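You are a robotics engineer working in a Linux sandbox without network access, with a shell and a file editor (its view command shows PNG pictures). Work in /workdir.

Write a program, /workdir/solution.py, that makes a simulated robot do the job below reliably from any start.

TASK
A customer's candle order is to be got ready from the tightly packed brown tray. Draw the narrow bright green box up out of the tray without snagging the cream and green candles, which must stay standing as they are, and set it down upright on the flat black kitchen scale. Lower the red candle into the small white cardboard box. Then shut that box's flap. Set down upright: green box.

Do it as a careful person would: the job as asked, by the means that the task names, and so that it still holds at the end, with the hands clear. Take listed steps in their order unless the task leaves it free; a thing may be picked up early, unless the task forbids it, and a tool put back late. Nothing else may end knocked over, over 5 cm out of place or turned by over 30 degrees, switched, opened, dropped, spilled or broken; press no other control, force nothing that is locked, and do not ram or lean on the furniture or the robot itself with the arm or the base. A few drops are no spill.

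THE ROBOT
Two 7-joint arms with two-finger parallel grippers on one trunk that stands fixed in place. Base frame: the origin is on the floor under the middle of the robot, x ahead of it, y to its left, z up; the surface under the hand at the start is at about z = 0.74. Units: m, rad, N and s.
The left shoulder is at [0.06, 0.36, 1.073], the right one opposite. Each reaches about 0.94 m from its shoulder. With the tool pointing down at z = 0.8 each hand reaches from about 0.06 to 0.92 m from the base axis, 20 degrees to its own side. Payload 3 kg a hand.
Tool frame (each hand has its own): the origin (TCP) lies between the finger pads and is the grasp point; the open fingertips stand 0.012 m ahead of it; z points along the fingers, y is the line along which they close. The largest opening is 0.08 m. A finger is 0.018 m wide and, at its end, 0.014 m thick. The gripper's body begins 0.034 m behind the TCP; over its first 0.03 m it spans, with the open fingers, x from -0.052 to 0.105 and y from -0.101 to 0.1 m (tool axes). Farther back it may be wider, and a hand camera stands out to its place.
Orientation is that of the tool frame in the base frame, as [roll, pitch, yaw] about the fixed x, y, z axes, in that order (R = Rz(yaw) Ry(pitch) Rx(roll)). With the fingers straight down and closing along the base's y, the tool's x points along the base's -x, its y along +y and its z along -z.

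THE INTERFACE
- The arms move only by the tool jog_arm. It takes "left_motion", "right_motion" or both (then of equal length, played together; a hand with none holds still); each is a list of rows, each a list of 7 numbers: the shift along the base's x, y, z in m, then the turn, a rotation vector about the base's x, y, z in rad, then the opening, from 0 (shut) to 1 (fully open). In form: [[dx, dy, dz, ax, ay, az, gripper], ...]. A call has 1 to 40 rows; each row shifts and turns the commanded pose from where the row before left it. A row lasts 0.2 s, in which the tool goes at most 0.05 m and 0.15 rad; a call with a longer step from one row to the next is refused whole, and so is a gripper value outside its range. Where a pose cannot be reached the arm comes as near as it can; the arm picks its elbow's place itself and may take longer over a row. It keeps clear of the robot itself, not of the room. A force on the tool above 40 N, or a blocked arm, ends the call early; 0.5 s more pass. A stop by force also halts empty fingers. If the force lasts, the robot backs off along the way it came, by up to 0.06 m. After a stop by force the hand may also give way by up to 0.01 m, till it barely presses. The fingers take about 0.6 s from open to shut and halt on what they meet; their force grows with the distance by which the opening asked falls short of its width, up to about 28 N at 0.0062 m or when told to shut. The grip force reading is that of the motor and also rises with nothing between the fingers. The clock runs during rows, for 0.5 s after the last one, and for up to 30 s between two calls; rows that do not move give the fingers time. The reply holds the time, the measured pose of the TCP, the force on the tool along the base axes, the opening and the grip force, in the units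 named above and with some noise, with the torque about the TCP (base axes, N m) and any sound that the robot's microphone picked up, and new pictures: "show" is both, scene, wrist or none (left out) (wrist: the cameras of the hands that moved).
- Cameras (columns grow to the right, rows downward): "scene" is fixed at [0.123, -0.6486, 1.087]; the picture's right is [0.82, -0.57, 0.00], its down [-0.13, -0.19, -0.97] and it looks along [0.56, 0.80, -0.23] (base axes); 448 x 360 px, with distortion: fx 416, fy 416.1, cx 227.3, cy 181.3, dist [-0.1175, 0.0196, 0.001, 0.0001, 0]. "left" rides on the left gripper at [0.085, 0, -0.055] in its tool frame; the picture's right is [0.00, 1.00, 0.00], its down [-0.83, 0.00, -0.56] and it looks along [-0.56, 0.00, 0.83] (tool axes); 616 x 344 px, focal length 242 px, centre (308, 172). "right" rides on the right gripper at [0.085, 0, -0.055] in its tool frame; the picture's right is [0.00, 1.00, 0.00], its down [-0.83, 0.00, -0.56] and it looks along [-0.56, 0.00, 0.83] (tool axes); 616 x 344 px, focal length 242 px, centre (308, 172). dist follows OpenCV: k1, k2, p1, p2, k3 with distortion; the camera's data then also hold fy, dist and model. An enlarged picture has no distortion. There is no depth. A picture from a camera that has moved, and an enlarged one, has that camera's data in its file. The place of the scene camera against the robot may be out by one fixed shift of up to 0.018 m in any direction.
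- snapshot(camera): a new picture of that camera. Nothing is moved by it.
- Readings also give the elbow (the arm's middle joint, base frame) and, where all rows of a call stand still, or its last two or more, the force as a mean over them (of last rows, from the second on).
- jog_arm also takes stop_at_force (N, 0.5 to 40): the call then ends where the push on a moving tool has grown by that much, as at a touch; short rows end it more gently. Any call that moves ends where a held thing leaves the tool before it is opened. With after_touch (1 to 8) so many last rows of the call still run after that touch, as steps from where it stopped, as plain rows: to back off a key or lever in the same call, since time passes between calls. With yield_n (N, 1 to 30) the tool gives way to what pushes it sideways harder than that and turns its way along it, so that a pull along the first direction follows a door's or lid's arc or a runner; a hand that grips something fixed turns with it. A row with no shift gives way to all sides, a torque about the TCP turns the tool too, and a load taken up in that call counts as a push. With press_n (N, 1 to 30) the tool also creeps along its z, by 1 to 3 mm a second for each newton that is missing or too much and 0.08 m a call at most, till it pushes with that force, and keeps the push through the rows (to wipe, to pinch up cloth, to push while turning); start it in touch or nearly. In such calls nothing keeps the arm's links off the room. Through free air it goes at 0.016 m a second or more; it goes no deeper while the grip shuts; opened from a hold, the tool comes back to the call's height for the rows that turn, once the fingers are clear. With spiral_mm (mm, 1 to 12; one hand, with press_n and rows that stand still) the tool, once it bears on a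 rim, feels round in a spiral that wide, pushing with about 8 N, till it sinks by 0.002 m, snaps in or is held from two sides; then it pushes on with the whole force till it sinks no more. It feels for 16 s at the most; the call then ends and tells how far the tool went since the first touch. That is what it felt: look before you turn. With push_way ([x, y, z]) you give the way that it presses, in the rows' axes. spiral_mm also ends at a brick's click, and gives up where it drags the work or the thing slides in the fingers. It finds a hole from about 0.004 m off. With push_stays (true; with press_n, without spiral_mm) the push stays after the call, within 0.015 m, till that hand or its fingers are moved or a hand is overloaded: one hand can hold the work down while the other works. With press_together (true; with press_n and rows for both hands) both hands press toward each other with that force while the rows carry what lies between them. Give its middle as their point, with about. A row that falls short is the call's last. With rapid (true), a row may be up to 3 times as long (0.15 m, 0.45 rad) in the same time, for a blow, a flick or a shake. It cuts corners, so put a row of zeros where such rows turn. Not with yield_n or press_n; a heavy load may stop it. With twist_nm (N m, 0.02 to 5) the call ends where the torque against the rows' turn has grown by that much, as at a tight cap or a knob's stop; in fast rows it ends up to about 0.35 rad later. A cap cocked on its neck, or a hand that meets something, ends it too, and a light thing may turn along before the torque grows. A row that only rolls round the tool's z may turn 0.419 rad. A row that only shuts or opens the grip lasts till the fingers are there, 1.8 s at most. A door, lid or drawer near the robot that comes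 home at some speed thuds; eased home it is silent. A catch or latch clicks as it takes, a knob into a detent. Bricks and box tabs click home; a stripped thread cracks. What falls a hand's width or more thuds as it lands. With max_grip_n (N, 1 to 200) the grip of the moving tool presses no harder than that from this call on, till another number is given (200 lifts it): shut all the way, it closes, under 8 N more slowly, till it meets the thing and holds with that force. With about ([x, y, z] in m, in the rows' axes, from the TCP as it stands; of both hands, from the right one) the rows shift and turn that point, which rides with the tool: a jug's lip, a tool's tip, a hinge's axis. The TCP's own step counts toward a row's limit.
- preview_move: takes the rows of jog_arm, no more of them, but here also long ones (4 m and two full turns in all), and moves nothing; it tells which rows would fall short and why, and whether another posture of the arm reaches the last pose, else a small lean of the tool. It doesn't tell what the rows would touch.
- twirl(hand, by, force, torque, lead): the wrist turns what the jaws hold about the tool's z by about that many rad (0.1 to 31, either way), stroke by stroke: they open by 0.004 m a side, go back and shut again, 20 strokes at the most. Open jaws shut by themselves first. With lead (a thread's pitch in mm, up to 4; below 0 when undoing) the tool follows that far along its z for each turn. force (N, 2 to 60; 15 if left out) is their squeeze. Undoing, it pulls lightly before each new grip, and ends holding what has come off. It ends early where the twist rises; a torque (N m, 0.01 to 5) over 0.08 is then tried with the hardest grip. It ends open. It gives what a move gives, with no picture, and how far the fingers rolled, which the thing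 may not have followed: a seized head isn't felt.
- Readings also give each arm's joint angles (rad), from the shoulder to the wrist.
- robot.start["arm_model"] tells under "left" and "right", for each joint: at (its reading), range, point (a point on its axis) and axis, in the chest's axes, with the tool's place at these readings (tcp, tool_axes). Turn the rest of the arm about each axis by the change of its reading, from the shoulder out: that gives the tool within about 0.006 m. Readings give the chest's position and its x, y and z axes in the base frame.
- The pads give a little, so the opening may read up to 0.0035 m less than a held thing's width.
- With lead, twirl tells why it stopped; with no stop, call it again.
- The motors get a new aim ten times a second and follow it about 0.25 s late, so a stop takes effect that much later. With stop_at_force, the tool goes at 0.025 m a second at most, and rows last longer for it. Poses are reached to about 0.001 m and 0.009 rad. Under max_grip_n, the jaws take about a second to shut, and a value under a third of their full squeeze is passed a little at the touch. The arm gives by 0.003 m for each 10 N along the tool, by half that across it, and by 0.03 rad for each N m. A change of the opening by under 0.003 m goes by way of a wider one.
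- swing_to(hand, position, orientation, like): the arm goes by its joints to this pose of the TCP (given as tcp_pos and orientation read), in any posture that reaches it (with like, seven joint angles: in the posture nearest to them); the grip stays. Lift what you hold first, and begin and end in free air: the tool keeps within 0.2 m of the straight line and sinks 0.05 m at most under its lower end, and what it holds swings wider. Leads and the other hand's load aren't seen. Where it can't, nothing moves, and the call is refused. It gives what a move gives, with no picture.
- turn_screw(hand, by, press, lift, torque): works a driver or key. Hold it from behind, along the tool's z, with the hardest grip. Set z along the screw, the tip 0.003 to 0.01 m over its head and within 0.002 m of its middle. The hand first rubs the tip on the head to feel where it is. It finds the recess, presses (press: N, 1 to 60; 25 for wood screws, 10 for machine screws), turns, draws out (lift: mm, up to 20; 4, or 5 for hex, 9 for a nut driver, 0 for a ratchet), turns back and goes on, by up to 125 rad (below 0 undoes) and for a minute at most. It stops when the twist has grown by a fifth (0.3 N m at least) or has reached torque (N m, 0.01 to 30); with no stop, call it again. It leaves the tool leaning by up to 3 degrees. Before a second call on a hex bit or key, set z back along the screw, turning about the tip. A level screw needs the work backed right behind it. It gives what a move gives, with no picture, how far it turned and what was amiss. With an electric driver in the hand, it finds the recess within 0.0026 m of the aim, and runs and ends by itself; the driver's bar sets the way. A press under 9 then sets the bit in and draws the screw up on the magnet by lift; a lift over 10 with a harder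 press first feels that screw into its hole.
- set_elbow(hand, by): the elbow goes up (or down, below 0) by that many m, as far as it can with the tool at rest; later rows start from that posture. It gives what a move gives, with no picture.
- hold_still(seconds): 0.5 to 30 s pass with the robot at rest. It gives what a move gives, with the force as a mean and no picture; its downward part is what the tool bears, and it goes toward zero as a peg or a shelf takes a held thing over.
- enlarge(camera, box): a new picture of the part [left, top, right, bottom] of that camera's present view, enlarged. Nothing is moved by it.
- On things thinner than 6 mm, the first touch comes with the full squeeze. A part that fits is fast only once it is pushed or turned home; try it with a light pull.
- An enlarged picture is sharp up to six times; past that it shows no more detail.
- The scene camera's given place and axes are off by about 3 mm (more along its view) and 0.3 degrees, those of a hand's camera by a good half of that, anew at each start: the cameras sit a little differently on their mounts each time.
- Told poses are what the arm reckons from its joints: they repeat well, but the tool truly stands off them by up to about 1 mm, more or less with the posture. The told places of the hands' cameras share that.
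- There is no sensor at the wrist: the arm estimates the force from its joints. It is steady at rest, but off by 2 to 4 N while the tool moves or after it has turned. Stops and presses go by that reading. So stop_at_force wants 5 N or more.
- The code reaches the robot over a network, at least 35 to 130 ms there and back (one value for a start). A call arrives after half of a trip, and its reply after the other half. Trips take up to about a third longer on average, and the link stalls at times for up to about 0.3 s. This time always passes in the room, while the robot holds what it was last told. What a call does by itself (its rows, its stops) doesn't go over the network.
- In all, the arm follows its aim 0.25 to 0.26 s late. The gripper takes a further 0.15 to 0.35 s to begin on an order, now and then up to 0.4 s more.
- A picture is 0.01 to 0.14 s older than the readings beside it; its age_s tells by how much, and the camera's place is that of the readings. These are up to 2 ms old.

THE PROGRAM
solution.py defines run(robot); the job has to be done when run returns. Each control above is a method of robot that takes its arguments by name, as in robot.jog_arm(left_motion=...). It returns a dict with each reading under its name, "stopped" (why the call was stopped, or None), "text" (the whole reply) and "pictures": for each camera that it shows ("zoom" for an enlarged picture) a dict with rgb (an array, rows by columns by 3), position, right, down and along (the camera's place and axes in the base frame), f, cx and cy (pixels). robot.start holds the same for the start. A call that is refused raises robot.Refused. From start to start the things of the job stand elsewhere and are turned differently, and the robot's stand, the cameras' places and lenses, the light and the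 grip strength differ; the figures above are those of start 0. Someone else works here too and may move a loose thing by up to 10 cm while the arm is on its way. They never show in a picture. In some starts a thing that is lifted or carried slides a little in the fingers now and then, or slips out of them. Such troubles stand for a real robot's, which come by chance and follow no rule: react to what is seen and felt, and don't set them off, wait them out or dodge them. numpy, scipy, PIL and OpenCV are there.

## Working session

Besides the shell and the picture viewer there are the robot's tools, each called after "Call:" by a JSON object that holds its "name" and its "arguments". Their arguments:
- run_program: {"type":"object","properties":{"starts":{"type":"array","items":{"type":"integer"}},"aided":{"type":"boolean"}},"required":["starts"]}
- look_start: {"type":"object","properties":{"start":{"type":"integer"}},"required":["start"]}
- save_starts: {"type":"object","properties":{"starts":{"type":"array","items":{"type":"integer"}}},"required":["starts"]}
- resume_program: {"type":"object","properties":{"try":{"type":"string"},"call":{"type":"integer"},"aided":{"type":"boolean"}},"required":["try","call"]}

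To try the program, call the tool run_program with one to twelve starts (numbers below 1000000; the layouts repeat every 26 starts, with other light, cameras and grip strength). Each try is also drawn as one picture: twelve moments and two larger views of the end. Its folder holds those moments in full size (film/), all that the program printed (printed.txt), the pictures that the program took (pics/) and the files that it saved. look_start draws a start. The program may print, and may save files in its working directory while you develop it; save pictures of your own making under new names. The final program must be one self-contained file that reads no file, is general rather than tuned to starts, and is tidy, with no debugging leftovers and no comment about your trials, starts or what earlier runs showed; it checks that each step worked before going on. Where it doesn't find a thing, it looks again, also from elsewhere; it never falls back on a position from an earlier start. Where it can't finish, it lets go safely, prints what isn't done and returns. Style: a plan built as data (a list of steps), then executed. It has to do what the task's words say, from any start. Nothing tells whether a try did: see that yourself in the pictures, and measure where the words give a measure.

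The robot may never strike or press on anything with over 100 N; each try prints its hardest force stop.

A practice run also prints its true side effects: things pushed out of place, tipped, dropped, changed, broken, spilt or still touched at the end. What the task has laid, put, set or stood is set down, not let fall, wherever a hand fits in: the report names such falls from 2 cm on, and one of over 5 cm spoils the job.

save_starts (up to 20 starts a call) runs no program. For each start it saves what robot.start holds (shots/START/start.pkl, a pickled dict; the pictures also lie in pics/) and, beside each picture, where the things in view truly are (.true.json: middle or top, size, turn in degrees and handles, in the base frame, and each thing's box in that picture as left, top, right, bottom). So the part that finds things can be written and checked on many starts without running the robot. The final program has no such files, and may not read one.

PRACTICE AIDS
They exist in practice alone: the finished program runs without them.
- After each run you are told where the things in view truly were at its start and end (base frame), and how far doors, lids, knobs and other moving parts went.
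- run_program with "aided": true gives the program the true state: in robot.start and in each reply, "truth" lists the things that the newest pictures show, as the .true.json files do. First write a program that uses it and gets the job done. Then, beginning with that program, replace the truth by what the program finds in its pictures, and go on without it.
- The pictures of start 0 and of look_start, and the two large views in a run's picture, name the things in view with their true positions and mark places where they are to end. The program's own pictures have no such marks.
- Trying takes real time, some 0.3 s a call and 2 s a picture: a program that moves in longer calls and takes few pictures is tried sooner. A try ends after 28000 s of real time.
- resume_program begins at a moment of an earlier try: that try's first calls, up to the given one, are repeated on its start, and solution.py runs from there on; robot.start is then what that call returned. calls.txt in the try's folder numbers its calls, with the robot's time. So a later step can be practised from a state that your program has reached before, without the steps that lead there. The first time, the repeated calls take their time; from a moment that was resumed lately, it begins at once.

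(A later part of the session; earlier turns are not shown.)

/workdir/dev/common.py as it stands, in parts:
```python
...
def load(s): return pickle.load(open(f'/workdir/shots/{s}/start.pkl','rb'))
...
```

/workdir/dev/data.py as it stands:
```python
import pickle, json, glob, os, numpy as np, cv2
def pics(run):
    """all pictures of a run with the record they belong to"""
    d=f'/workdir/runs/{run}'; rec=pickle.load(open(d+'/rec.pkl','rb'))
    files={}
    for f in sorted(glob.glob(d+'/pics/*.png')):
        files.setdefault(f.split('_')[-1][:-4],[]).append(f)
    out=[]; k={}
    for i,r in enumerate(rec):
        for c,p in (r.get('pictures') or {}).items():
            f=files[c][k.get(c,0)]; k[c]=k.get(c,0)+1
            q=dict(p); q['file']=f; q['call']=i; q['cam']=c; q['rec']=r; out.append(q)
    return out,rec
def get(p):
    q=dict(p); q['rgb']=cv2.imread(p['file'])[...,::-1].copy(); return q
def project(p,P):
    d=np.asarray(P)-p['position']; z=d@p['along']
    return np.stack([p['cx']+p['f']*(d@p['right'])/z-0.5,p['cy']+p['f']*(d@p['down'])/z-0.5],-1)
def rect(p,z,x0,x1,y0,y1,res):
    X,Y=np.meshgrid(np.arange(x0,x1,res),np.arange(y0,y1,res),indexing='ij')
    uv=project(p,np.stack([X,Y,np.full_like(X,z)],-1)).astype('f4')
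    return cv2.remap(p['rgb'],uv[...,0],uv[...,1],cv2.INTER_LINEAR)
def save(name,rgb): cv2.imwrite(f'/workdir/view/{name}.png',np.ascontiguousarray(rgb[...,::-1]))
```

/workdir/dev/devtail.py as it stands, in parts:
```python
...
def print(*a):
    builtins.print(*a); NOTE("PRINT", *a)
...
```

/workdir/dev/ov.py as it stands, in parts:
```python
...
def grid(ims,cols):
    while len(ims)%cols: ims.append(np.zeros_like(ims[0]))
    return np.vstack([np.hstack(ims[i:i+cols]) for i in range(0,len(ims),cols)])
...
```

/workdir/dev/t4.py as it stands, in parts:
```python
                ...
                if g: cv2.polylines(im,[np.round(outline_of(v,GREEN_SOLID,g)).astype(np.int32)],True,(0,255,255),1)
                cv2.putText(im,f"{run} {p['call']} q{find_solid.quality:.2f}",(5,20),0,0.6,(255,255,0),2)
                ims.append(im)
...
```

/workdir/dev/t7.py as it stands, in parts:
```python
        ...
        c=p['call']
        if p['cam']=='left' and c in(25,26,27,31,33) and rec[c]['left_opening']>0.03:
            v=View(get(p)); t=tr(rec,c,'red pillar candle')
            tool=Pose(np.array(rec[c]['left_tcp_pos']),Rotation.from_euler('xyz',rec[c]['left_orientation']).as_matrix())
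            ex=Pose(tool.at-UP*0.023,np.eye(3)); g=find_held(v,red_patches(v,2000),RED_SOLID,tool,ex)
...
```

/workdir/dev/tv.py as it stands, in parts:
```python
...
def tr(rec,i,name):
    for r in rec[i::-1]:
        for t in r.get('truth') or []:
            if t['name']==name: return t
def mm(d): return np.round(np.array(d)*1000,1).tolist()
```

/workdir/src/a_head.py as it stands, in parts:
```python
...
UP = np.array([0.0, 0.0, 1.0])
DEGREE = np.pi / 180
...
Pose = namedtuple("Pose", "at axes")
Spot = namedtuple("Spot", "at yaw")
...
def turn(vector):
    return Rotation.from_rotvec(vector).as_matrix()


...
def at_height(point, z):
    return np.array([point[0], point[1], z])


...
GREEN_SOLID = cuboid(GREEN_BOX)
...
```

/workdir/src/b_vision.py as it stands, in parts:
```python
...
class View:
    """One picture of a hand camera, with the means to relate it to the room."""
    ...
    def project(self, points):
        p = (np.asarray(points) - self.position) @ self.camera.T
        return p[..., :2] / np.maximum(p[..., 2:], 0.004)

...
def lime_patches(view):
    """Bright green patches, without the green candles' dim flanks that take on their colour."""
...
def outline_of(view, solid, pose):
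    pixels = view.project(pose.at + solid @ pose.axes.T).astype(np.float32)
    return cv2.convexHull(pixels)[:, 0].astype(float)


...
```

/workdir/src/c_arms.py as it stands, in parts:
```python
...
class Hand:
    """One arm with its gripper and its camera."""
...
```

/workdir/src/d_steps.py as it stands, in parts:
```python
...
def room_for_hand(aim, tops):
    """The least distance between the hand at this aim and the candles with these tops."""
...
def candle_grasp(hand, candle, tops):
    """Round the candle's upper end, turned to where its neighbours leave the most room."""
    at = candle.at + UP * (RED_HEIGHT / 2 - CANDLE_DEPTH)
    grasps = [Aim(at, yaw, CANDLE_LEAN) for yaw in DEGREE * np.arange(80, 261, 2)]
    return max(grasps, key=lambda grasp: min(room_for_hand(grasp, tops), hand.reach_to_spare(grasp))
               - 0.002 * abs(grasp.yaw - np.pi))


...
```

```bash
cd /workdir && cat dev/build.sh dev/devtail.py dev/tv.py dev/t6.py; ls runs | tail -20
```

```text
#!/bin/bash
# dev/build.sh dev|final [extra]
cd /workdir
if [ "$1" = final ]; then cat src/[a-z]_*.py | grep -v '#DEV$' > solution.py
else cat src/[a-z]_*.py dev/devtail.py $2 > solution.py; fi
python3 -c "import ast;ast.parse(open('solution.py').read())" && wc -l solution.py

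# ---- development harness
import pickle, builtins
_LOG = None
def _fmt(a):
    if isinstance(a, Spot): return "(%.4f %.4f %.3f | %s)" % (*a.at, "-" if a.yaw is None else "%.1f" % (a.yaw / DEGREE))
    if isinstance(a, np.ndarray): return str(np.round(a, 1).tolist())
    if isinstance(a, (float, np.floating)): return "%.3f" % a
    return str(a)
def NOTE(*a):
    if _LOG: builtins.print("   ", *map(_fmt, a), file=_LOG.f, flush=True)
class Log:
    def __init__(s,robot):
        s.robot=robot; s.start=robot.start; s.Refused=robot.Refused; s.known={}; s.rec=[]; s.n=0; s.f=open('log.txt','w'); s.note(robot.start,'start',{})
    def note(s,r,name,k):
        line=[]
        for t in r.get('truth') or []:
            if t['name'] in('box of tea lights','red pillar candle','kitchen scale','small white box','small white box front flap'):
                old=s.known.get(t['name'])
                key=lambda q:tuple(x for x in (q['centre'],q.get('yaw'),q.get('tilt'),q.get('now')) if x is not None)
                if old is None or key(old)!=key(t): line.append((t['name'][-9:],key(t)))
                s.known[t['name']]=t
        heard=[l for l in r['text'].split('\n') if 'heard' in l]
        h='left' if 'left_motion' in k else 'right' if 'right_motion' in k else None
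        d='%s %s w%.4f F%s'%(h[0],r[h+'_tcp_pos'],r[h+'_opening'],r[h+'_wrist_force']) if h else k.get('camera','')
        builtins.print(s.n,name[:4],r.get('time',''),d,(r.get('stopped') or '')[:70],heard or '',line or '',file=s.f,flush=True)
        s.rec.append({k:(v if k!='pictures' else {c:{kk:vv for kk,vv in p.items() if kk!='rgb'} for c,p in v.items()}) for k,v in r.items() if k!='text'})
    def __getattr__(s,name):
        fn=getattr(s.robot,name)
        def call(**k):
            r=fn(**k); s.n+=1; s.note(r,name,k); return r
        return call
def print(*a):
    builtins.print(*a); NOTE("PRINT", *a)
_run = run
def run(robot):
    global _LOG
    _LOG = Log(robot)
    try: _run(_LOG)
    finally: pickle.dump(_LOG.rec, open('rec.pkl','wb'))
import sys,time; sys.path.insert(0,'/workdir/dev')
from data import *
NOTES=[]
def NOTE(*a): NOTES.append(a)
exec(''.join(open(f).read() for f in sorted(glob.glob('/workdir/src/[a-z]_*.py'))))
def tr(rec,i,name):
    for r in rec[i::-1]:
        for t in r.get('truth') or []:
            if t['name']==name: return t
def mm(d): return np.round(np.array(d)*1000,1).tolist()
__name__='x'; exec(open('/workdir/dev/ov.py').read())
run=sys.argv[1]; want=[tuple(a.split(':')) for a in sys.argv[2:]]
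P,rec=pics(run); ims=[]
for cam,c in want:
    for p in P:
        if (p['cam'],p['call'])==(cam,int(c)):
            im=get(p)['rgb'].copy(); cv2.putText(im,f"{cam} {c}",(5,20),0,0.6,(255,255,0),2); ims.append(im)
save('m',grid(ims,3))
005_start11
005_start5
006_start1
006_start10
006_start17
006_start18
006_start2
006_start23
006_start4
006_start7
006_start8
006_start9
007_start1
007_start11
008_start11
008_start30
008_start31
008_start32
008_start33
008_start34
```

```bash
cd /workdir && sed -n 1,75p runs/008_start33/log.txt | cut -c1-260
```

```text
0 star 0.0    [('ea lights', ([0.76, -0.04, 0.826], -90.0, 0)), ('hen scale', ([0.53, -0.15, 0.749], 0.0, 0)), ('ar candle', ([0.76, 0.085, 0.779], -90.0, 0)), ('ront flap', ([0.45, 0.159, 0.864], 92.0))]
    STEP lift the hands
1 jog_ 1.8 l [0.4698, 0.3628, 1.1696] w0.0800 F[1.4, 0.5, 0.5]   
2 jog_ 3.2 r [0.4699, -0.095, 1.1702] w0.0800 F[1.6, 1.2, 1.4]   
3 jog_ 4.6 l [0.4433, 0.2994, 1.1217] w0.0800 F[1.2, 1.5, 0.9]   [('white box', ([0.495, 0.165, 0.782], -82.0, 0))]
    STEP find the scale
4 jog_ 6.0 r [0.5162, -0.1201, 1.1232] w0.0800 F[1.6, 1.1, 1.8]   
5 snap  right   
    rectangle 0.778
    locate scale (0.5345 -0.1505 0.753 | -89.2)
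6 jog_ 9.4 l [0.4434, 0.0452, 1.0522] w0.0800 F[1.7, 1.1, -0.1]   
    STEP grip the green box
7 jog_ 10.2 r [0.5162, -0.1202, 1.1234] w0.0800 F[1.3, 0.2, -0.1]   
8 snap  right   
    solid 0.750
    locate green box (0.7575 -0.0409 0.827 | -89.6)
9 jog_ 14.1 r [0.7569, -0.0618, 1.0212] w0.0800 F[4.1, 3.7, 1.6]   
10 snap  right   
    solid 0.862
    sight green box (0.7608 -0.0424 0.827 | 90.2)
11 jog_ 15.6 r [0.7611, -0.0513, 0.9708] w0.0800 F[3.8, 0.9, 3.8]   
12 snap  right   
    solid 0.845
    sight green box (0.7606 -0.0409 0.827 | -88.9)
13 jog_ 17.3 r [0.7612, -0.0413, 0.926] w0.0800 F[5.3, 2.1, 0.9]   
14 snap  right   
    solid 0.761
    sight green box (0.7619 -0.0409 0.827 | -89.8)
15 jog_ 20.3 r [0.762, -0.0412, 0.8814] w0.0800 F[-1.1, 2.2, 2.0]   
16 jog_ 22.3 r [0.7618, -0.0411, 0.8816] w0.0602 F[-2.5, 1.4, 1.9]   [('ea lights', ([0.761, -0.04, 0.827], -90.0, 1))]
17 snap  right   
    held 0.639 [0.3, -8.8, -8.1]
    STEP draw the green box up out of the tray
18 jog_ 24.1 r [0.7617, -0.0416, 0.8959] w0.0602 F[-1.8, 1.7, -4.8]   [('ea lights', ([0.761, -0.04, 0.841], -90.0, 1))]
19 jog_ 27.3 r [0.762, -0.0416, 1.0097] w0.0602 F[-0.4, 3.1, -5.7]   [('ea lights', ([0.761, -0.04, 0.955], -90.0, 1))]
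20 snap  right   
    held 0.921 [-0.3, 1.1, -0.0]
21 jog_ 28.7 r [0.762, -0.0415, 1.03] w0.0602 F[-1.7, 0.3, -6.3]   [('ea lights', ([0.761, -0.04, 0.975], -90.0, 1))]
22 snap  right   
    held 0.912 [-0.1, 1.1, -0.1]
    STEP set the green box upright on the scale
23 jog_ 29.6 l [0.4438, 0.0455, 1.0521] w0.0800 F[0.9, 0.1, -1.7]   
24 snap  left   
    rectangle 0.700
    sight scale (0.5326 -0.1484 0.753 | -93.2)
25 jog_ 32.8 r [0.5327, -0.1506, 1.0363] w0.0602 F[-0.7, 1.0, -5.4]   [('ea lights', ([0.532, -0.142, 0.982], -94.0, 8))]
26 snap  left   
    rectangle 0.665
    sight scale (0.5361 -0.1468 0.753 | -89.6)
27 snap  right   
    held 0.889 [-0.2, 1.2, -0.1]
28 jog_ 35.2 r [0.5366, -0.1488, 0.9357] w0.0602 F[-0.7, 0.2, -3.3]   [('ea lights', ([0.536, -0.14, 0.881], -90.0, 8))]
29 snap  right   
    held 0.875 [-0.6, 1.1, -0.0]
30 jog_ 38.7 r [0.5361, -0.1481, 0.9055] w0.0602 F[-0.4, 0.2, -8.3] stopped in row 14 (right hand): the force on the tool changed by as mu  [('ea lights', ([0.535, -0.139, 0.851], -90.0, 8))]
    touch 0.005
31 jog_ 40.9 r [0.5363, -0.1489, 0.9055] w0.0800 F[0.5, 1.1, -2.7]   [('ea lights', ([0.534, -0.134, 0.84], -90.0, 0))]
    STEP see that the green box stands on the scale
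32 jog_ 43.5 r [0.5362, -0.1686, 1.0554] w0.0800 F[-1.7, 0.7, -1.4]   
33 snap  right   
    solid 0.972
    check green (0.5354 -0.1333 0.841 | -90.2)
34 jog_ 47.5 r [0.4634, -0.3292, 1.1216] w0.0800 F[-3.9, -2.1, -5.0]   
    STEP find the white box open
35 jog_ 50.5 l [0.5952, 0.1405, 1.1105] w0.0800 F[2.3, 1.1, 1.5]   
36 snap  left   
    rectangle 0.815
    flap 92.000 0.829
    flap 88.000 0.726
    locate white box (0.4923 0.1649 0.825 | 7.9)
37 jog_ 53.8 l [0.547, 0.167, 1.0119] w0.0800 F[2.7, 2.0, 2.4]   
38 snap  left   
    rectangle 0.808
    sight white box (0.4930 0.1655 0.825 | 8.3)
    flap 92.000 0.806
```

```bash
cd /workdir && tail -45 runs/008_start11/log.txt | cut -c1-260; cat dev/data.py dev/ov.py
```

```text
54 jog_ 77.1 l [0.6914, 0.1258, 0.987] w0.0000 F[-1.8, 2.2, 1.4] stopped in row 13 (left hand): the held thing left the tool; the comma ['heard: thud'] [('ar candle', ([0.855, 0.097, 0.774], 3.0, 90))]
    PRINT lower the red candle into the white box: the red candle has slipped out of the fingers
55 jog_ 79.4 l [0.6916, 0.125, 0.9865] w0.0715 F[-2.5, 0.3, 1.1]   
56 jog_ 80.5 l [0.6911, 0.1251, 1.0002] w0.0715 F[-1.4, 2.6, 0.4]   
    STEP find the white box open
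57 jog_ 84.3 l [0.5999, 0.1685, 1.0127] w0.0794 F[1.4, -1.0, -0.3]   
58 snap  left   
    rectangle 0.815
    sight white box (0.5459 0.1658 0.825 | 8.3)
    flap 92.000 0.767
    STEP grip the red candle
59 jog_ 85.8 l [0.5957, 0.1399, 1.1101] w0.0794 F[3.2, -2.0, 0.5]   
60 snap  left   
    solid 0.800
    solid 0.942
    locate red candle (0.8572 0.1008 0.774 | -86.9)
61 jog_ 88.2 l [0.7883, 0.1204, 0.9991] w0.0794 F[0.5, -1.2, 0.0]   
62 snap  left   
    solid 0.800
    solid 0.937
    sight red candle (0.8555 0.0989 0.774 | -87.0)
    PRINT grip the red candle: the red candle has fallen over
63 jog_ 89.5 l [0.7885, 0.1208, 1.0005] w0.0794 F[-0.7, -0.2, 0.1]   
    STEP grip the red candle
64 jog_ 90.4 l [0.7865, 0.1194, 1.0005] w0.0794 F[0.7, 0.0, 1.0]   
65 snap  left   
    solid 0.800
    solid 0.944
    sight red candle (0.8554 0.0989 0.774 | -86.7)
    PRINT grip the red candle: the red candle has fallen over
    STEP grip the red candle
66 jog_ 91.5 l [0.7866, 0.1195, 1.0006] w0.0794 F[0.6, 0.3, 0.9]   
67 snap  left   
    solid 0.800
    solid 0.938
    sight red candle (0.8552 0.0989 0.774 | -86.7)
    PRINT grip the red candle: the red candle has fallen over
    STEP grip the red candle
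68 jog_ 92.5 l [0.7865, 0.1195, 1.0006] w0.0794 F[0.6, 0.4, 0.9]   
69 snap  left   
    solid 0.800
    solid 0.941
    sight red candle (0.8554 0.0989 0.774 | -86.7)
    PRINT grip the red candle: the red candle has fallen over
    PRINT not done: grip the red candle; lift the red candle; lower the red candle into the white box; see that the red candle is in the white box; reach behind the flap; shut the flap; see that the flap is shut; take the hands clear
import pickle, json, glob, os, numpy as np, cv2
def pics(run):
    """all pictures of a run with the record they belong to"""
    d=f'/workdir/runs/{run}'; rec=pickle.load(open(d+'/rec.pkl','rb'))
    files={}
    for f in sorted(glob.glob(d+'/pics/*.png')):
        files.setdefault(f.split('_')[-1][:-4],[]).append(f)
    out=[]; k={}
    for i,r in enumerate(rec):
        for c,p in (r.get('pictures') or {}).items():
            f=files[c][k.get(c,0)]; k[c]=k.get(c,0)+1
            q=dict(p); q['file']=f; q['call']=i; q['cam']=c; q['rec']=r; out.append(q)
    return out,rec
def get(p):
    q=dict(p); q['rgb']=cv2.imread(p['file'])[...,::-1].copy(); return q
def project(p,P):
    d=np.asarray(P)-p['position']; z=d@p['along']
    return np.stack([p['cx']+p['f']*(d@p['right'])/z-0.5,p['cy']+p['f']*(d@p['down'])/z-0.5],-1)
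def rect(p,z,x0,x1,y0,y1,res):
    X,Y=np.meshgrid(np.arange(x0,x1,res),np.arange(y0,y1,res),indexing='ij')
    uv=project(p,np.stack([X,Y,np.full_like(X,z)],-1)).astype('f4')
    return cv2.remap(p['rgb'],uv[...,0],uv[...,1],cv2.INTER_LINEAR)
def save(name,rgb): cv2.imwrite(f'/workdir/view/{name}.png',np.ascontiguousarray(rgb[...,::-1]))
exec(open('/workdir/dev/tv.py').read())
def overlay(p,v,colour,outlines=()):
    im=get(p)['rgb'].copy(); m=v.colour(colour)
    cs,_=cv2.findContours(m,cv2.RETR_LIST,cv2.CHAIN_APPROX_NONE)
    cv2.drawContours(im,cs,-1,(255,0,255),1)
    for o,c in outlines: cv2.polylines(im,[np.round(np.clip(o,-1e4,1e4)).astype(np.int32)],True,c,1)
    return im
def grid(ims,cols):
    while len(ims)%cols: ims.append(np.zeros_like(ims[0]))
    return np.vstack([np.hstack(ims[i:i+cols]) for i in range(0,len(ims),cols)])
if __name__=='__main__':
    ims=[]
    for run in ('006_start1','006_start7','006_start9'):
        P,rec=pics(run)
        for p in P:
            if p['cam']=='right' and p['call'] in(4,5,6):
                v=View(get(p)); t=tr(rec,p['call'],'box of tea lights')
                o=outline_of(v,GREEN_SOLID,Pose(np.array(t['centre']),turn(UP*np.radians(t['yaw']))))
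                ims.append(overlay(p,v,LIME,[(o,(0,255,255))]))
    save('m',grid(ims,3))
```

```bash
cd /workdir && for d in runs/007_* runs/008_*; do echo $d; grep -E "held|touch " $d/log.txt | grep -v jog_ | tr -d '\n' | sed 's/    / /g'; echo; done; python3 dev/t6.py 008_start33 right:17 right:20 right:29
```

```text
runs/007_start1
 held 0.821 [0.0, -0.7, -0.1] held 0.814 [-0.3, -0.6, 0.2] held 0.813 [-0.3, -0.7, 0.1] held 0.864 [-0.1, -1.0, 0.1] held 0.829 [-0.2, -0.7, 0.2] touch 0.640 held 0.888 [1.6, 1.2, -3.1] held 0.730 [4.2, -0.2, -2.4] held 0.751 [4.1, 0.5, -3.9] held 0.792 [3.5, -0.7, -2.0] held 0.822 [3.6, -1.4, -1.5] touch 0.793 flap touch True 7.100 flap touch True 8.400 flap touch True 8.200 flap touch True 0.900
runs/007_start11
 held 0.685 [1.8, 4.8, 0.2]
runs/008_start11
 held 0.743 [-11.1, -19.9, 0.1] held 0.736 [-11.6, -21.2, -0.5] held 0.738 [-11.4, -20.8, -0.6] held 0.741 [-12.2, -21.5, -0.1] held 0.766 [-8.9, -15.6, -0.3] touch -4.944 held 0.976 [2.6, 0.6, -2.5] held 0.982 [2.3, 0.8, -1.9]
runs/008_start30
 held 0.894 [0.2, 1.2, -0.1] held 0.898 [0.1, 1.0, -0.0] held 0.899 [0.2, 1.0, -0.0] held 0.912 [0.2, 1.6, -0.0] held 0.915 [-0.4, 1.2, -0.1] touch 0.136 held 0.781 [3.1, 1.4, -5.9] held 0.904 [2.6, 2.0, -5.0] held 0.664 [5.6, -1.1, -1.3] held 0.740 [3.6, -0.1, -2.2] touch -0.058 flap touch True 0.500
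runs/008_start31
 held 0.867 [-0.1, 0.3, -0.5] held 0.905 [-0.0, 1.3, 0.2] held 0.619 [-0.2, -5.1, 0.4] held 0.871 [-0.0, 0.9, 0.1] held 0.859 [-0.4, 0.8, 0.1] touch -0.058 held 0.886 [1.2, -0.6, 0.3] held 0.939 [2.3, -1.1, 0.9] held 0.754 [4.7, -0.9, -2.3] held 0.765 [5.4, -1.6, -2.4] touch -1.341 flap touch True 0.800
runs/008_start32
 held 0.887 [-0.4, 1.5, 0.1] held 0.981 [-0.1, 17.6, 0.4] held 0.954 [-0.1, 17.1, 0.4] held 0.915 [-0.3, 17.7, 0.4] held 0.901 [-0.2, 18.2, 0.5] touch -1.005 held 0.871 [1.4, 2.0, -3.4] held 0.831 [2.6, 1.2, -1.9] held 0.790 [0.2, 2.4, -0.0] held 0.813 [-0.7, 1.9, 2.3] touch -2.197 flap touch True 1.000
runs/008_start33
 held 0.639 [0.3, -8.8, -8.1] held 0.921 [-0.3, 1.1, -0.0] held 0.912 [-0.1, 1.1, -0.1] held 0.889 [-0.2, 1.2, -0.1] held 0.875 [-0.6, 1.1, -0.0] touch 0.005 held 0.856 [3.0, 0.8, -3.4] held 0.972 [2.9, 0.6, -3.0] held 0.585 [4.2, -4.0, -1.6] held 0.729 [4.4, -0.9, -3.2] touch 1.085 flap touch True 0.500
runs/008_start34
 held 0.893 [0.4, -1.5, 0.0] held 0.930 [0.1, -1.5, 0.1] held 0.932 [0.2, -1.3, 0.1] held 0.911 [0.1, -0.6, 0.2] held 0.952 [0.1, -1.4, 0.2] touch 0.053 held 0.713 [5.1, -0.1, -6.8] held 0.823 [3.9, -0.7, -2.8] held 0.707 [2.1, -0.7, 0.1] held 0.739 [2.4, -0.5, 1.6] touch -2.881 flap touch True 0.900
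```

View /workdir/view/m.png

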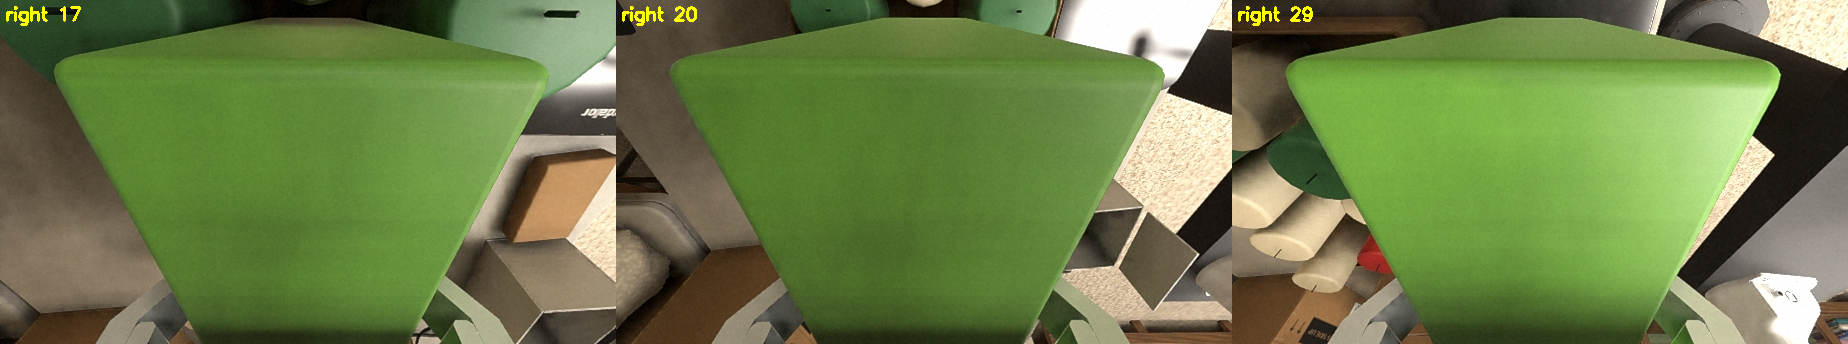

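```bash
cd /workdir && cat > dev/t8.py <<'EOF'
__name__='x'; exec(open('/workdir/dev/ov.py').read())
ims=[]
for run,cam,c in [('008_start33','right',17),('008_start31','right',22),('008_start11','right',17),('007_start11','right',17),('007_start1','right',17),('008_start32','right',20)]:
    P,rec=pics(run)
    cands=[p for p in P if p['cam']==cam and p['call']>=c]
    p=cands[0]; v=View(get(p)); t=tr(rec,p['call'],'box of tea lights')
    o=outline_of(v,GREEN_SOLID,Pose(np.array(t['centre']),turn(UP*np.radians(t['yaw']))))
    im=get(p)['rgb'].copy()
    for m in lime_patches(v)[:1]:
        cs,_=cv2.findContours(m,cv2.RETR_LIST,cv2.CHAIN_APPROX_NONE); cv2.drawContours(im,cs,-1,(255,0,255),1)
    cv2.polylines(im,[np.round(np.clip(o,-1e4,1e4)).astype(np.int32)],True,(0,255,255),1)
    cv2.putText(im,f"{run} {p['call']}",(5,330),0,0.6,(255,255,0),2)
    ims.append(im)
save('m',grid(ims,3))
EOF
python3 dev/t8.py
```

```text
(no output)
```

View /workdir/view/m.png

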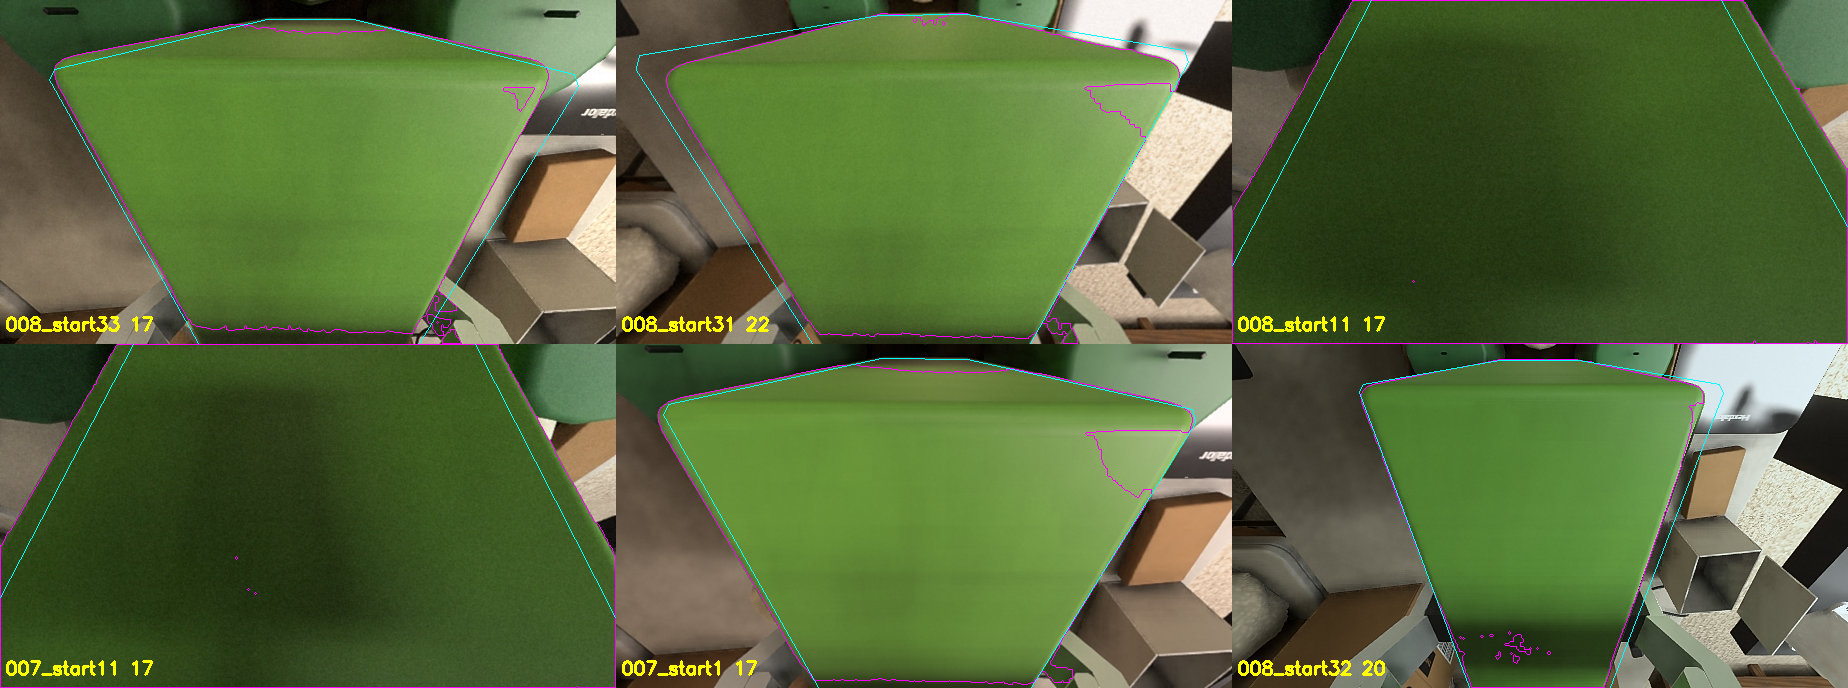

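```bash
cd /workdir && cat > dev/t9.py <<'EOF'
exec(open('/workdir/dev/tv.py').read())
import sys
for d in sorted(glob.glob('/workdir/runs/*')):
    if not os.path.exists(d+'/rec.pkl'): continue
    if len(sys.argv)>1 and not any(os.path.basename(d).startswith(a) for a in sys.argv[1:]): continue
    rec=pickle.load(open(d+'/rec.pkl','rb'))
    for name,side in (('box of tea lights','right'),('red pillar candle','left')):
        out=[];last=None;R=None
        for i,r in enumerate(rec):
            if side+'_opening' in r: R=r
            if R is None: continue
            ts=[t for t in r.get('truth') or [] if t['name']==name]
            if not ts: continue
            t=ts[0]
            if not(0.055<R[side+'_opening']<0.062): last=None; continue
            ax=Rotation.from_euler('xyz',R[side+'_orientation']).as_matrix()
            rel=ax.T@(np.array(t['centre'])-R[side+'_tcp_pos'])
            if np.linalg.norm(rel)>0.12: continue
            if last is not None and (np.linalg.norm(rel-last[0])>0.0035 or abs(t.get('tilt',0)-last[1])>2): out.append((i,mm(rel-last[0]),last[1],t.get('tilt')))
            last=(rel,t.get('tilt',0))
        if out: print(os.path.basename(d),name[-6:],out)
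EOF
python3 dev/t9.py
```

```text
008_start32 lights [(18, [0.0, -0.7, 16.4], 0, 0)]
008_start33 lights [(25, [0.8, -0.2, -0.2], 1, 8)]
```

```bash
cd /workdir && grep -E "^(4[5-9]|5[0-5]) " runs/008_start11/log.txt | cut -c1-300; echo; grep -B3 -A3 "left the tool" runs/007_*/log.txt | cut -c1-300 | grep -v snap; echo; grep -l "left the tool" runs/*/*.txt; ls runs/008_start11 runs/008_start11/film; cat runs/008_start11/calls.txt | sed -n 50,58p | cut -c1-400
```

```text
45 snap  left   
46 jog_ 64.6 l [0.8109, 0.086, 0.8096] w0.0800 F[1.5, -0.4, 0.8]   
47 jog_ 66.3 l [0.811, 0.0859, 0.8097] w0.0650 F[0.5, -0.8, 0.1]   
48 jog_ 67.5 l [0.811, 0.0858, 0.802] w0.0650 F[-0.3, 0.6, -0.8]   
49 jog_ 69.5 l [0.811, 0.0856, 0.8022] w0.0588 F[-0.6, 0.2, -0.7]   
50 snap  left   
51 jog_ 71.1 l [0.8108, 0.086, 0.8172] w0.0588 F[1.2, -0.9, -1.5]   [('ar candle', ([0.81, 0.086, 0.794], -90.0, 0))]
52 jog_ 73.8 l [0.8102, 0.0859, 0.9339] w0.0588 F[-1.3, -1.0, -1.9]   [('ar candle', ([0.809, 0.085, 0.911], -90.0, 1))]
53 snap  left   [('ar candle', ([0.809, 0.085, 0.91], -90.0, 1))]
54 jog_ 77.1 l [0.6914, 0.1258, 0.987] w0.0000 F[-1.8, 2.2, 1.4] stopped in row 13 (left hand): the held thing left the tool; the comma ['heard: thud'] [('ar candle', ([0.855, 0.097, 0.774], 3.0, 90))]
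55 jog_ 79.4 l [0.6916, 0.125, 0.9865] w0.0715 F[-2.5, 0.3, 1.1]   

runs/007_start1/log.txt-    held 0.888 [1.6, 1.2, -3.1]
runs/007_start1/log.txt-    STEP lift the red candle
runs/007_start1/log.txt-52 jog_ 73.1 l [0.7088, -0.0166, 0.817] w0.0589 F[0.7, 0.2, -2.5]   [('ar candle', ([0.71, -0.016, 0.794], -90.0, 0))]
runs/007_start1/log.txt:53 jog_ 75.0 l [0.7098, -0.0164, 0.8771] w0.0000 F[0.7, 0.2, 1.5] stopped in row 7 (left hand): the held thing left the tool; the comman  [('ar candle', ([0.708, -0.015, 0.779], -90.0, 0))]
runs/007_start1/log.txt-    PRINT lift the red candle: the red candle has slipped out of the fingers
runs/007_start1/log.txt-54 jog_ 77.1 l [0.7091, -0.0161, 0.8761] w0.0722 F[0.9, 0.6, 0.6]   
runs/007_start1/log.txt-55 jog_ 80.0 l [0.7089, -0.0163, 1.001] w0.0722 F[-0.7, 1.0, 0.3]   
--
runs/007_start11/log.txt-    held 0.685 [1.8, 4.8, 0.2]
runs/007_start11/log.txt-    STEP draw the green box up out of the tray
runs/007_start11/log.txt-18 jog_ 28.0 r [0.8113, -0.0434, 0.9104] w0.0599 F[-0.9, -1.9, -5.3]   [('ea lights', ([0.811, -0.04, 0.841], -90.0, 0))]
runs/007_start11/log.txt:19 jog_ 29.9 r [0.8109, -0.043, 0.964] w0.0000 F[-1.1, -1.0, 0.6] stopped in row 7 (right hand): the held thing left the tool; the comma  [('ea lights', ([0.814, -0.041, 0.826], -90.0, 0))]
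runs/007_start11/log.txt-    PRINT draw the green box up out of the tray: the green box has slipped out of the fingers
runs/007_start11/log.txt-20 jog_ 32.1 r [0.8108, -0.0428, 0.9639] w0.0715 F[-1.4, 0.2, -0.6]   
runs/007_start11/log.txt-21 jog_ 33.4 r [0.8109, -0.043, 1.0] w0.0715 F[-0.8, 0.2, 1.1]   

runs/006_start17/log.txt
runs/006_start18/log.txt
runs/006_start2/log.txt
runs/007_start1/log.txt
runs/007_start11/log.txt
runs/008_start11/log.txt
runs/008_start11:
calls.txt
film
film.png
log.txt
pics
printed.txt
rec.pkl
solution.py

runs/008_start11/film:
00_0s.png
01_8s.png
02_22s.png
03_29s.png
04_34s.png
05_45s.png
06_52s.png
07_65s.png
08_71s.png
09_77s.png
10_89s.png
11_93s.png
50 69.5 s snapshot
51 71.1 s jog_arm
52 73.8 s jog_arm
53 73.9 s snapshot
54 77.1 s jog_arm
55 79.4 s jog_arm
56 80.5 s jog_arm
57 84.3 s jog_arm
58 84.3 s snapshot
```

```bash
cd /workdir && grep -B2 -A1 "left the tool" runs/006_*/log.txt | cut -c1-330; python3 dev/t6.py 008_start11 left:53 left:60 left:62
```

```text
runs/006_start17/log.txt-26 jog_arm 47.6   [('ar candle', ([0.76, -0.015, 0.796], -90.0, 1, None))]
runs/006_start17/log.txt-go left [ 0.76  -0.015  0.822] err [-0.0006  0.0004 -0.0021] ang 0.0055 F [-0.3, 0.2, -4.1] open 0.0594 t 47.6 None []
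runs/006_start17/log.txt:27 jog_arm 50.2 stopped in row 8 (left hand): the held thing left the tool; the commanded pose is now the measured one  [('ar candle', ([0.759, -0.012, 0.779], -79.0, 0, None))]
runs/006_start17/log.txt:go left [ 0.76  -0.015  0.932] err [0.0005 0.0002 0.0006] ang 0.0045 F [0.2, 0.7, -1.9] open 0.0 t 50.2 stopped in row 8 (left hand): the held thing left the tool; the commanded pose is now the measured one []
runs/006_start17/log.txt-28 hold_still 51.4   
--
runs/006_start18/log.txt-9 jog_arm 15.4   [('ea lights', ([0.71, -0.09, 0.847], -90.0, 0, None))]
runs/006_start18/log.txt-go right [ 0.71  -0.09   0.901] err [-0.0001  0.0001  0.0003] ang 0.0048 F [-0.1, 0.9, -7.1] open 0.06 t 15.4 None []
runs/006_start18/log.txt:10 jog_arm 17.3 stopped in row 7 (right hand): the held thing left the tool; the commanded pose is now the measured one  [('ea lights', ([0.71, -0.089, 0.826], -90.0, 0, None))]
runs/006_start18/log.txt:go right [ 0.71  -0.09   1.011] err [-0.0001  0.0001 -0.056 ] ang 0.0037 F [-0.2, 0.0, 0.4] open 0.0 t 17.3 stopped in row 7 (right hand): the held thing left the tool; the commanded pose is now the measured one []
runs/006_start18/log.txt-11 hold_still 18.4   
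--
runs/006_start2/log.txt-26 jog_arm 46.2   [('ar candle', ([0.708, 0.036, 0.798], -90.0, 0, None))]
runs/006_start2/log.txt-go left [0.71  0.035 0.822] err [-0.0005  0.0005 -0.0008] ang 0.0025 F [0.0, -1.2, -2.2] open 0.0592 t 46.2 None []
runs/006_start2/log.txt:27 jog_arm 48.1 stopped in row 7 (left hand): the held thing left the tool; the commanded pose is now the measured one  [('ar candle', ([0.705, 0.031, 0.779], -93.0, 0, None))]
runs/006_start2/log.txt:go left [0.71  0.035 0.932] err [ 0.      0.0001 -0.0368] ang 0.0025 F [-0.7, 0.1, 0.5] open 0.0 t 48.1 stopped in row 7 (left hand): the held thing left the tool; the commanded pose is now the measured one []
runs/006_start2/log.txt-28 hold_still 49.4   
```

View /workdir/view/m.png

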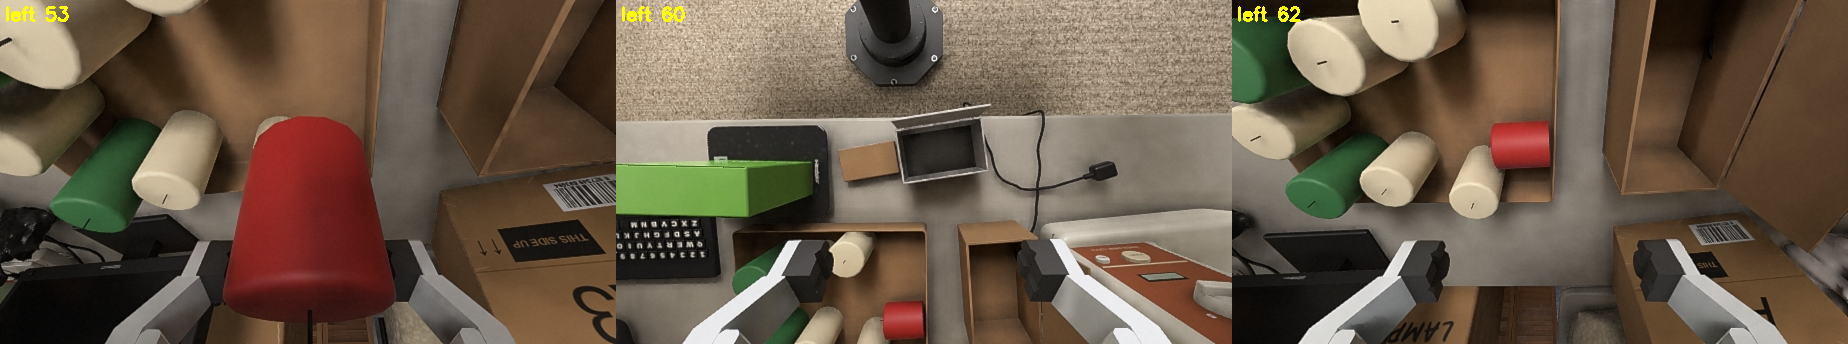

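```bash
cd /workdir && cat > dev/t10.py <<'EOF'
exec(open('/workdir/dev/tv.py').read())
P,rec=pics('008_start11')
p=[p for p in P if p['cam']=='left' and p['call']==62][0]; q=get(p)
R=[r for r in rec[:63] if 'left_tcp_pos' in r][-1]
ax=Rotation.from_euler('xyz',R['left_orientation']).as_matrix(); t=np.array(R['left_tcp_pos'])
print(R['left_opening'])
res=0.0001
Z,Y=np.meshgrid(np.arange(-0.04,0.02,res),np.arange(0.03,0.10,res),indexing='ij')
pts=t+np.stack([np.full_like(Y,0.009),Y,Z],-1)@ax.T
uv=project(q,pts).astype('f4'); im=cv2.remap(q['rgb'],uv[...,0],uv[...,1],cv2.INTER_CUBIC)
for k in range(0,601,100): cv2.line(im,(0,k),(699,k),(0,255,255),1); cv2.putText(im,'z%d'%(k/10-40),(0,k+14),0,0.5,(255,255,0),1)
for k in range(0,701,100): cv2.line(im,(k,0),(k,599),(0,255,255),1); cv2.putText(im,'y%d'%(k/10+30),(k,590),0,0.5,(255,255,0),1)
save('m',im)
EOF
python3 dev/t10.py; grep -h "  grasp" runs/00[78]_*/log.txt; ls shots | head -40; python3 -c "
import json,glob
f=sorted(glob.glob('/workdir/shots/11/*.true.json')+glob.glob('/workdir/shots/11/pics/*.true.json')); print(f)
d=json.load(open(f[0])); 
for t in (d if isinstance(d,list) else d.get('things',d)): print(str(t)[:200])"
```

```text
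0.0794
    grasp 188.000 0.020 0.090 4
    grasp 188.000 0.020 0.091 4
    grasp 172.000 0.020 0.051 4
    grasp 188.000 0.020 0.096 4
    grasp 162.000 0.010 0.143 4
    grasp 188.000 0.020 0.113 4
    grasp 180.000 0.020 0.097 4
    grasp 160.000 0.015 0.145 4
0
1
10
11
12
13
14
15
16
17
18
19
2
20
21
22
23
24
25
3
4
5
6
7
8
9
['/workdir/shots/11/pics/000_left.true.json', '/workdir/shots/11/pics/000_right.true.json', '/workdir/shots/11/pics/000_scene.true.json']
{'name': 'box of tea lights', 'centre': [0.81, -0.04, 0.826], 'size': [0.16, 0.06, 0.165], 'yaw': -90.0, 'tilt': 0, 'foot_top_z': [0.744, 0.909], 'box': [74, 194, 207, 276]}
{'name': 'kitchen scale', 'centre': [0.58, -0.15, 0.749], 'size': [0.17, 0.22, 0.018], 'yaw': 0.0, 'tilt': 0, 'foot_top_z': [0.74, 0.758], 'box': [0, 56, 141, 153]}
{'name': 'red pillar candle', 'centre': [0.81, 0.085, 0.779], 'size': [0.06, 0.06, 0.07], 'yaw': -90.0, 'tilt': 0, 'foot_top_z': [0.744, 0.814], 'box': [201, 194, 238, 235]}
{'name': 'small white box inside', 'top': [0.545, 0.165, 0.743], 'size': [0.123, 0.073], 'yaw': -82.0}
{'name': 'small white box front flap', 'centre': [0.5, 0.159, 0.864], 'handles': [[0.499, 0.158, 0.898]], 'moves': 'turns', 'axis': [0.14, -0.99, 0.0], 'pivot': [0.503, 0.159, 0.83], 'now': 92.0, 'shu
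{'name': 'cream pillar candle', 'centre': [0.716, 0.032, 0.789], 'size': [0.06, 0.06, 0.09], 'yaw': -152.0, 'tilt': 0, 'foot_top_z': [0.744, 0.834], 'box': [154, 169, 205, 209]}
{'name': 'cream pillar candle', 'centre': [0.9, 0.04, 0.789], 'size': [0.06, 0.06, 0.09], 'yaw': -134.0, 'tilt': 0, 'foot_top_z': [0.744, 0.834], 'box': [196, 227, 226, 257]}
{'name': 'computer tower power button', 'centre': [0.567, -0.666, 0.92], 'handles': [[0.564, -0.666, 0.92]], 'moves': 'slides', 'axis': [1.0, 0.02, 0.0], 'now': -0.0, 'shut_open': [0.0, 0.003]}
{'name': 'sewing machine winder spindle', 'centre': [0.74, 0.404, 1.046], 'moves': 'turns', 'axis': [0.0, 0.0, 1.0], 'pivot': [0.74, 0.404, 1.043], 'now': -0.0, 'shut_open': [0.0, 360.0], 'box': [409,
{'name': 'sewing machine bobbin winder', 'centre': [0.74, 0.412, 1.043], 'handles': [[0.739, 0.423, 1.048]], 'moves': 'slides', 'axis': [0.07, -1.0, 0.0], 'now': 0.0, 'shut_open': [0.0, 0.012], 'box':
{'name': 'sewing machine hand wheel', 'centre': [0.765, 0.341, 0.98], 'handles': [[0.765, 0.339, 0.98]], 'moves': 'turns', 'axis': [0.07, -1.0, 0.0], 'pivot': [0.764, 0.355, 0.98], 'now': -0.0, 'shut_
{'name': 'sewing machine reverse button', 'centre': [0.697, 0.381, 0.875], 'handles': [[0.694, 0.381, 0.875]], 'moves': 'slides', 'axis': [1.0, 0.07, 0.0], 'now': -0.0, 'shut_open': [0.0, 0.003], 'box
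{'name': 'sewing machine start and stop button', 'centre': [0.694, 0.426, 0.875], 'handles': [[0.691, 0.425, 0.875]], 'moves': 'slides', 'axis': [1.0, 0.07, 0.0], 'now': -0.0, 'shut_open': [0.0, 0.003
{'name': 'small brown carton left flap', 'centre': [0.777, 0.325, 0.885], 'handles': [[0.777, 0.333, 0.93]], 'moves': 'turns', 'axis': [-1.0, -0.07, 0.0], 'pivot': [0.778, 0.316, 0.841], 'now': 100.1,
{'name': 'sewing machine power switch', 'centre': [0.722, 0.345, 0.825], 'handles': [[0.722, 0.343, 0.825]], 'moves': 'slides', 'axis': [1.0, 0.07, 0.0], 'now': 0.0, 'shut_open': [0.0, 0.014], 'box': 
{'name': 'small white box', 'centre': [0.545, 0.165, 0.782], 'size': [0.135, 0.085, 0.085], 'yaw': -82.0, 'tilt': 0, 'foot_top_z': [0.74, 0.825], 'box': [174, 52, 285, 134]}
```

View /workdir/view/m.png

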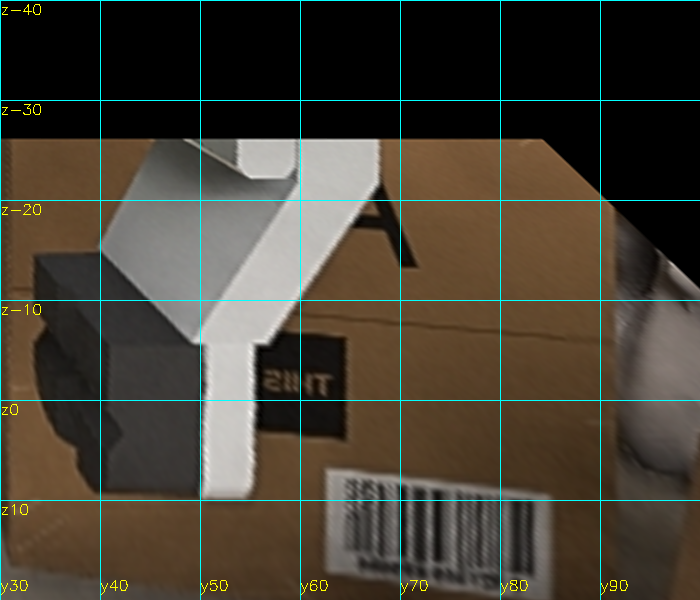

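```bash
cd /workdir && grep -A14 "STEP shut the flap" runs/008_start3[04]/log.txt | cut -c1-250 | sed 's/runs.008_//'; cat > dev/t11.py <<'EOF'
exec(open('/workdir/dev/tv.py').read())
class H:
    side='left'
    reach_to_spare=Hand.reach_to_spare
for depth in (0.012,0.024):
    CANDLE_DEPTH=depth; out=[]
    for s in range(26):
        T={}
        for f in glob.glob(f'/workdir/shots/{s}/pics/*.true.json'):
            d=json.load(open(f))
            for t in (d if isinstance(d,list) else d.get('things',d)):
                if 'candle' in t['name']: T[tuple(t['centre'])]=t
        red=[t for t in T.values() if t['name'].startswith('red')][0]
        tops=[at_height(t['centre'],t['foot_top_z'][1]) for t in T.values() if t is not red]
        g=candle_grasp(H(),Spot(np.array(red['centre']),None),tops)
        out.append('%d:%d/%.0f(%d)'%(s,round(g.yaw/DEGREE),1000*room_for_hand(g,tops),len(tops)))
    print(depth,' '.join(out))
EOF
python3 dev/t11.py
```

```text
start30/log.txt:    STEP shut the flap
start30/log.txt-70 jog_ 106.0 l [0.4166, 0.1562, 0.8906] w0.0398 F[0.4, -1.3, 0.3]   
start30/log.txt-71 jog_ 112.5 l [0.4994, 0.1677, 0.8502] w0.0398 F[-0.1, -1.3, -0.5]   [('ront flap', ([0.486, 0.164, 0.834], 4.6))]
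start30/log.txt-72 jog_ 116.1 l [0.4995, 0.1676, 0.8455] w0.0398 F[-0.5, -0.3, 1.7] stopped in row 15 (left hand): the force on the tool changed by as muc ['heard: thud'] [('ront flap', ([0.487, 0.164, 0.832], -0.0))]
start30/log.txt-    flap touch True 0.500
start30/log.txt-    STEP see that the flap is shut
start30/log.txt-73 jog_ 118.0 l [0.4996, 0.1674, 0.8854] w0.0398 F[-1.0, 0.6, -0.1]   
start30/log.txt-74 jog_ 119.8 l [0.5474, 0.1748, 0.9681] w0.0799 F[-1.5, 0.4, -0.4]   
start30/log.txt-75 snap  left   
start30/log.txt-    flap 2.000 0.681
start30/log.txt-    STEP take the hands clear
start30/log.txt-76 jog_ 126.2 l [0.4431, 0.2994, 1.1226] w0.0799 F[5.7, 0.2, -5.5]   
start30/log.txt-77 jog_ 127.0 r [0.4635, -0.3297, 1.1206] w0.0801 F[3.2, -0.2, -3.2]   
start30/log.txt-    PRINT done: the green box stands on the scale, the red candle is in the white box, its flap is shut
--
start34/log.txt:    STEP shut the flap
start34/log.txt-70 jog_ 105.2 l [0.3697, 0.1531, 0.8902] w0.0405 F[0.1, 0.8, 0.0]   
start34/log.txt-71 jog_ 111.4 l [0.4524, 0.1642, 0.8507] w0.0405 F[-0.4, 0.5, -0.4]   [('ront flap', ([0.436, 0.164, 0.834], 4.6))]
start34/log.txt-72 jog_ 115.5 l [0.4522, 0.1643, 0.8459] w0.0405 F[-0.7, -0.9, 0.4] stopped in row 18 (left hand): the force on the tool changed by as muc ['heard: thud'] [('ront flap', ([0.437, 0.164, 0.832], -0.0))]
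start34/log.txt-    flap touch True 0.900
start34/log.txt-    STEP see that the flap is shut
start34/log.txt-73 jog_ 117.4 l [0.4516, 0.1646, 0.8852] w0.0405 F[2.0, -0.4, -0.9]   
start34/log.txt-74 jog_ 119.2 l [0.5001, 0.1718, 0.9682] w0.0799 F[-0.7, 0.1, -1.0]   
start34/log.txt-75 snap  left   
start34/log.txt-    flap 2.000 0.685
start34/log.txt-    STEP take the hands clear
start34/log.txt-76 jog_ 125.6 l [0.4426, 0.2984, 1.1225] w0.0799 F[11.2, -1.4, 3.7]   
start34/log.txt-77 jog_ 126.4 r [0.4637, -0.3304, 1.1211] w0.0799 F[2.2, 0.4, -2.7]   
start34/log.txt-    PRINT done: the green box stands on the scale, the red candle is in the white box, its flap is shut
0.012 0:172/18(2) 1:188/20(2) 2:148/18(3) 3:152/19(2) 4:188/20(4) 5:164/10(4) 6:188/20(3) 7:180/20(3) 8:162/14(4) 9:188/20(2) 10:172/20(4) 11:172/20(2) 12:178/20(2) 13:188/20(3) 14:164/20(3) 15:188/20(2) 16:164/15(2) 17:176/20(2) 18:140/13(3) 19:180/20(2) 20:174/13(2) 21:166/15(4) 22:150/15(3) 23:180/20(3) 24:188/20(3) 25:166/12(3)
0.024 0:172/18(2) 1:188/20(2) 2:148/18(3) 3:154/13(2) 4:188/20(4) 5:164/10(4) 6:188/20(3) 7:150/20(3) 8:162/14(4) 9:188/20(2) 10:172/20(4) 11:172/20(2) 12:178/20(2) 13:188/20(3) 14:164/20(3) 15:188/20(2) 16:164/15(2) 17:176/20(2) 18:140/13(3) 19:180/20(2) 20:174/13(2) 21:166/15(4) 22:150/15(3) 23:150/15(3) 24:188/20(3) 25:166/12(3)
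```

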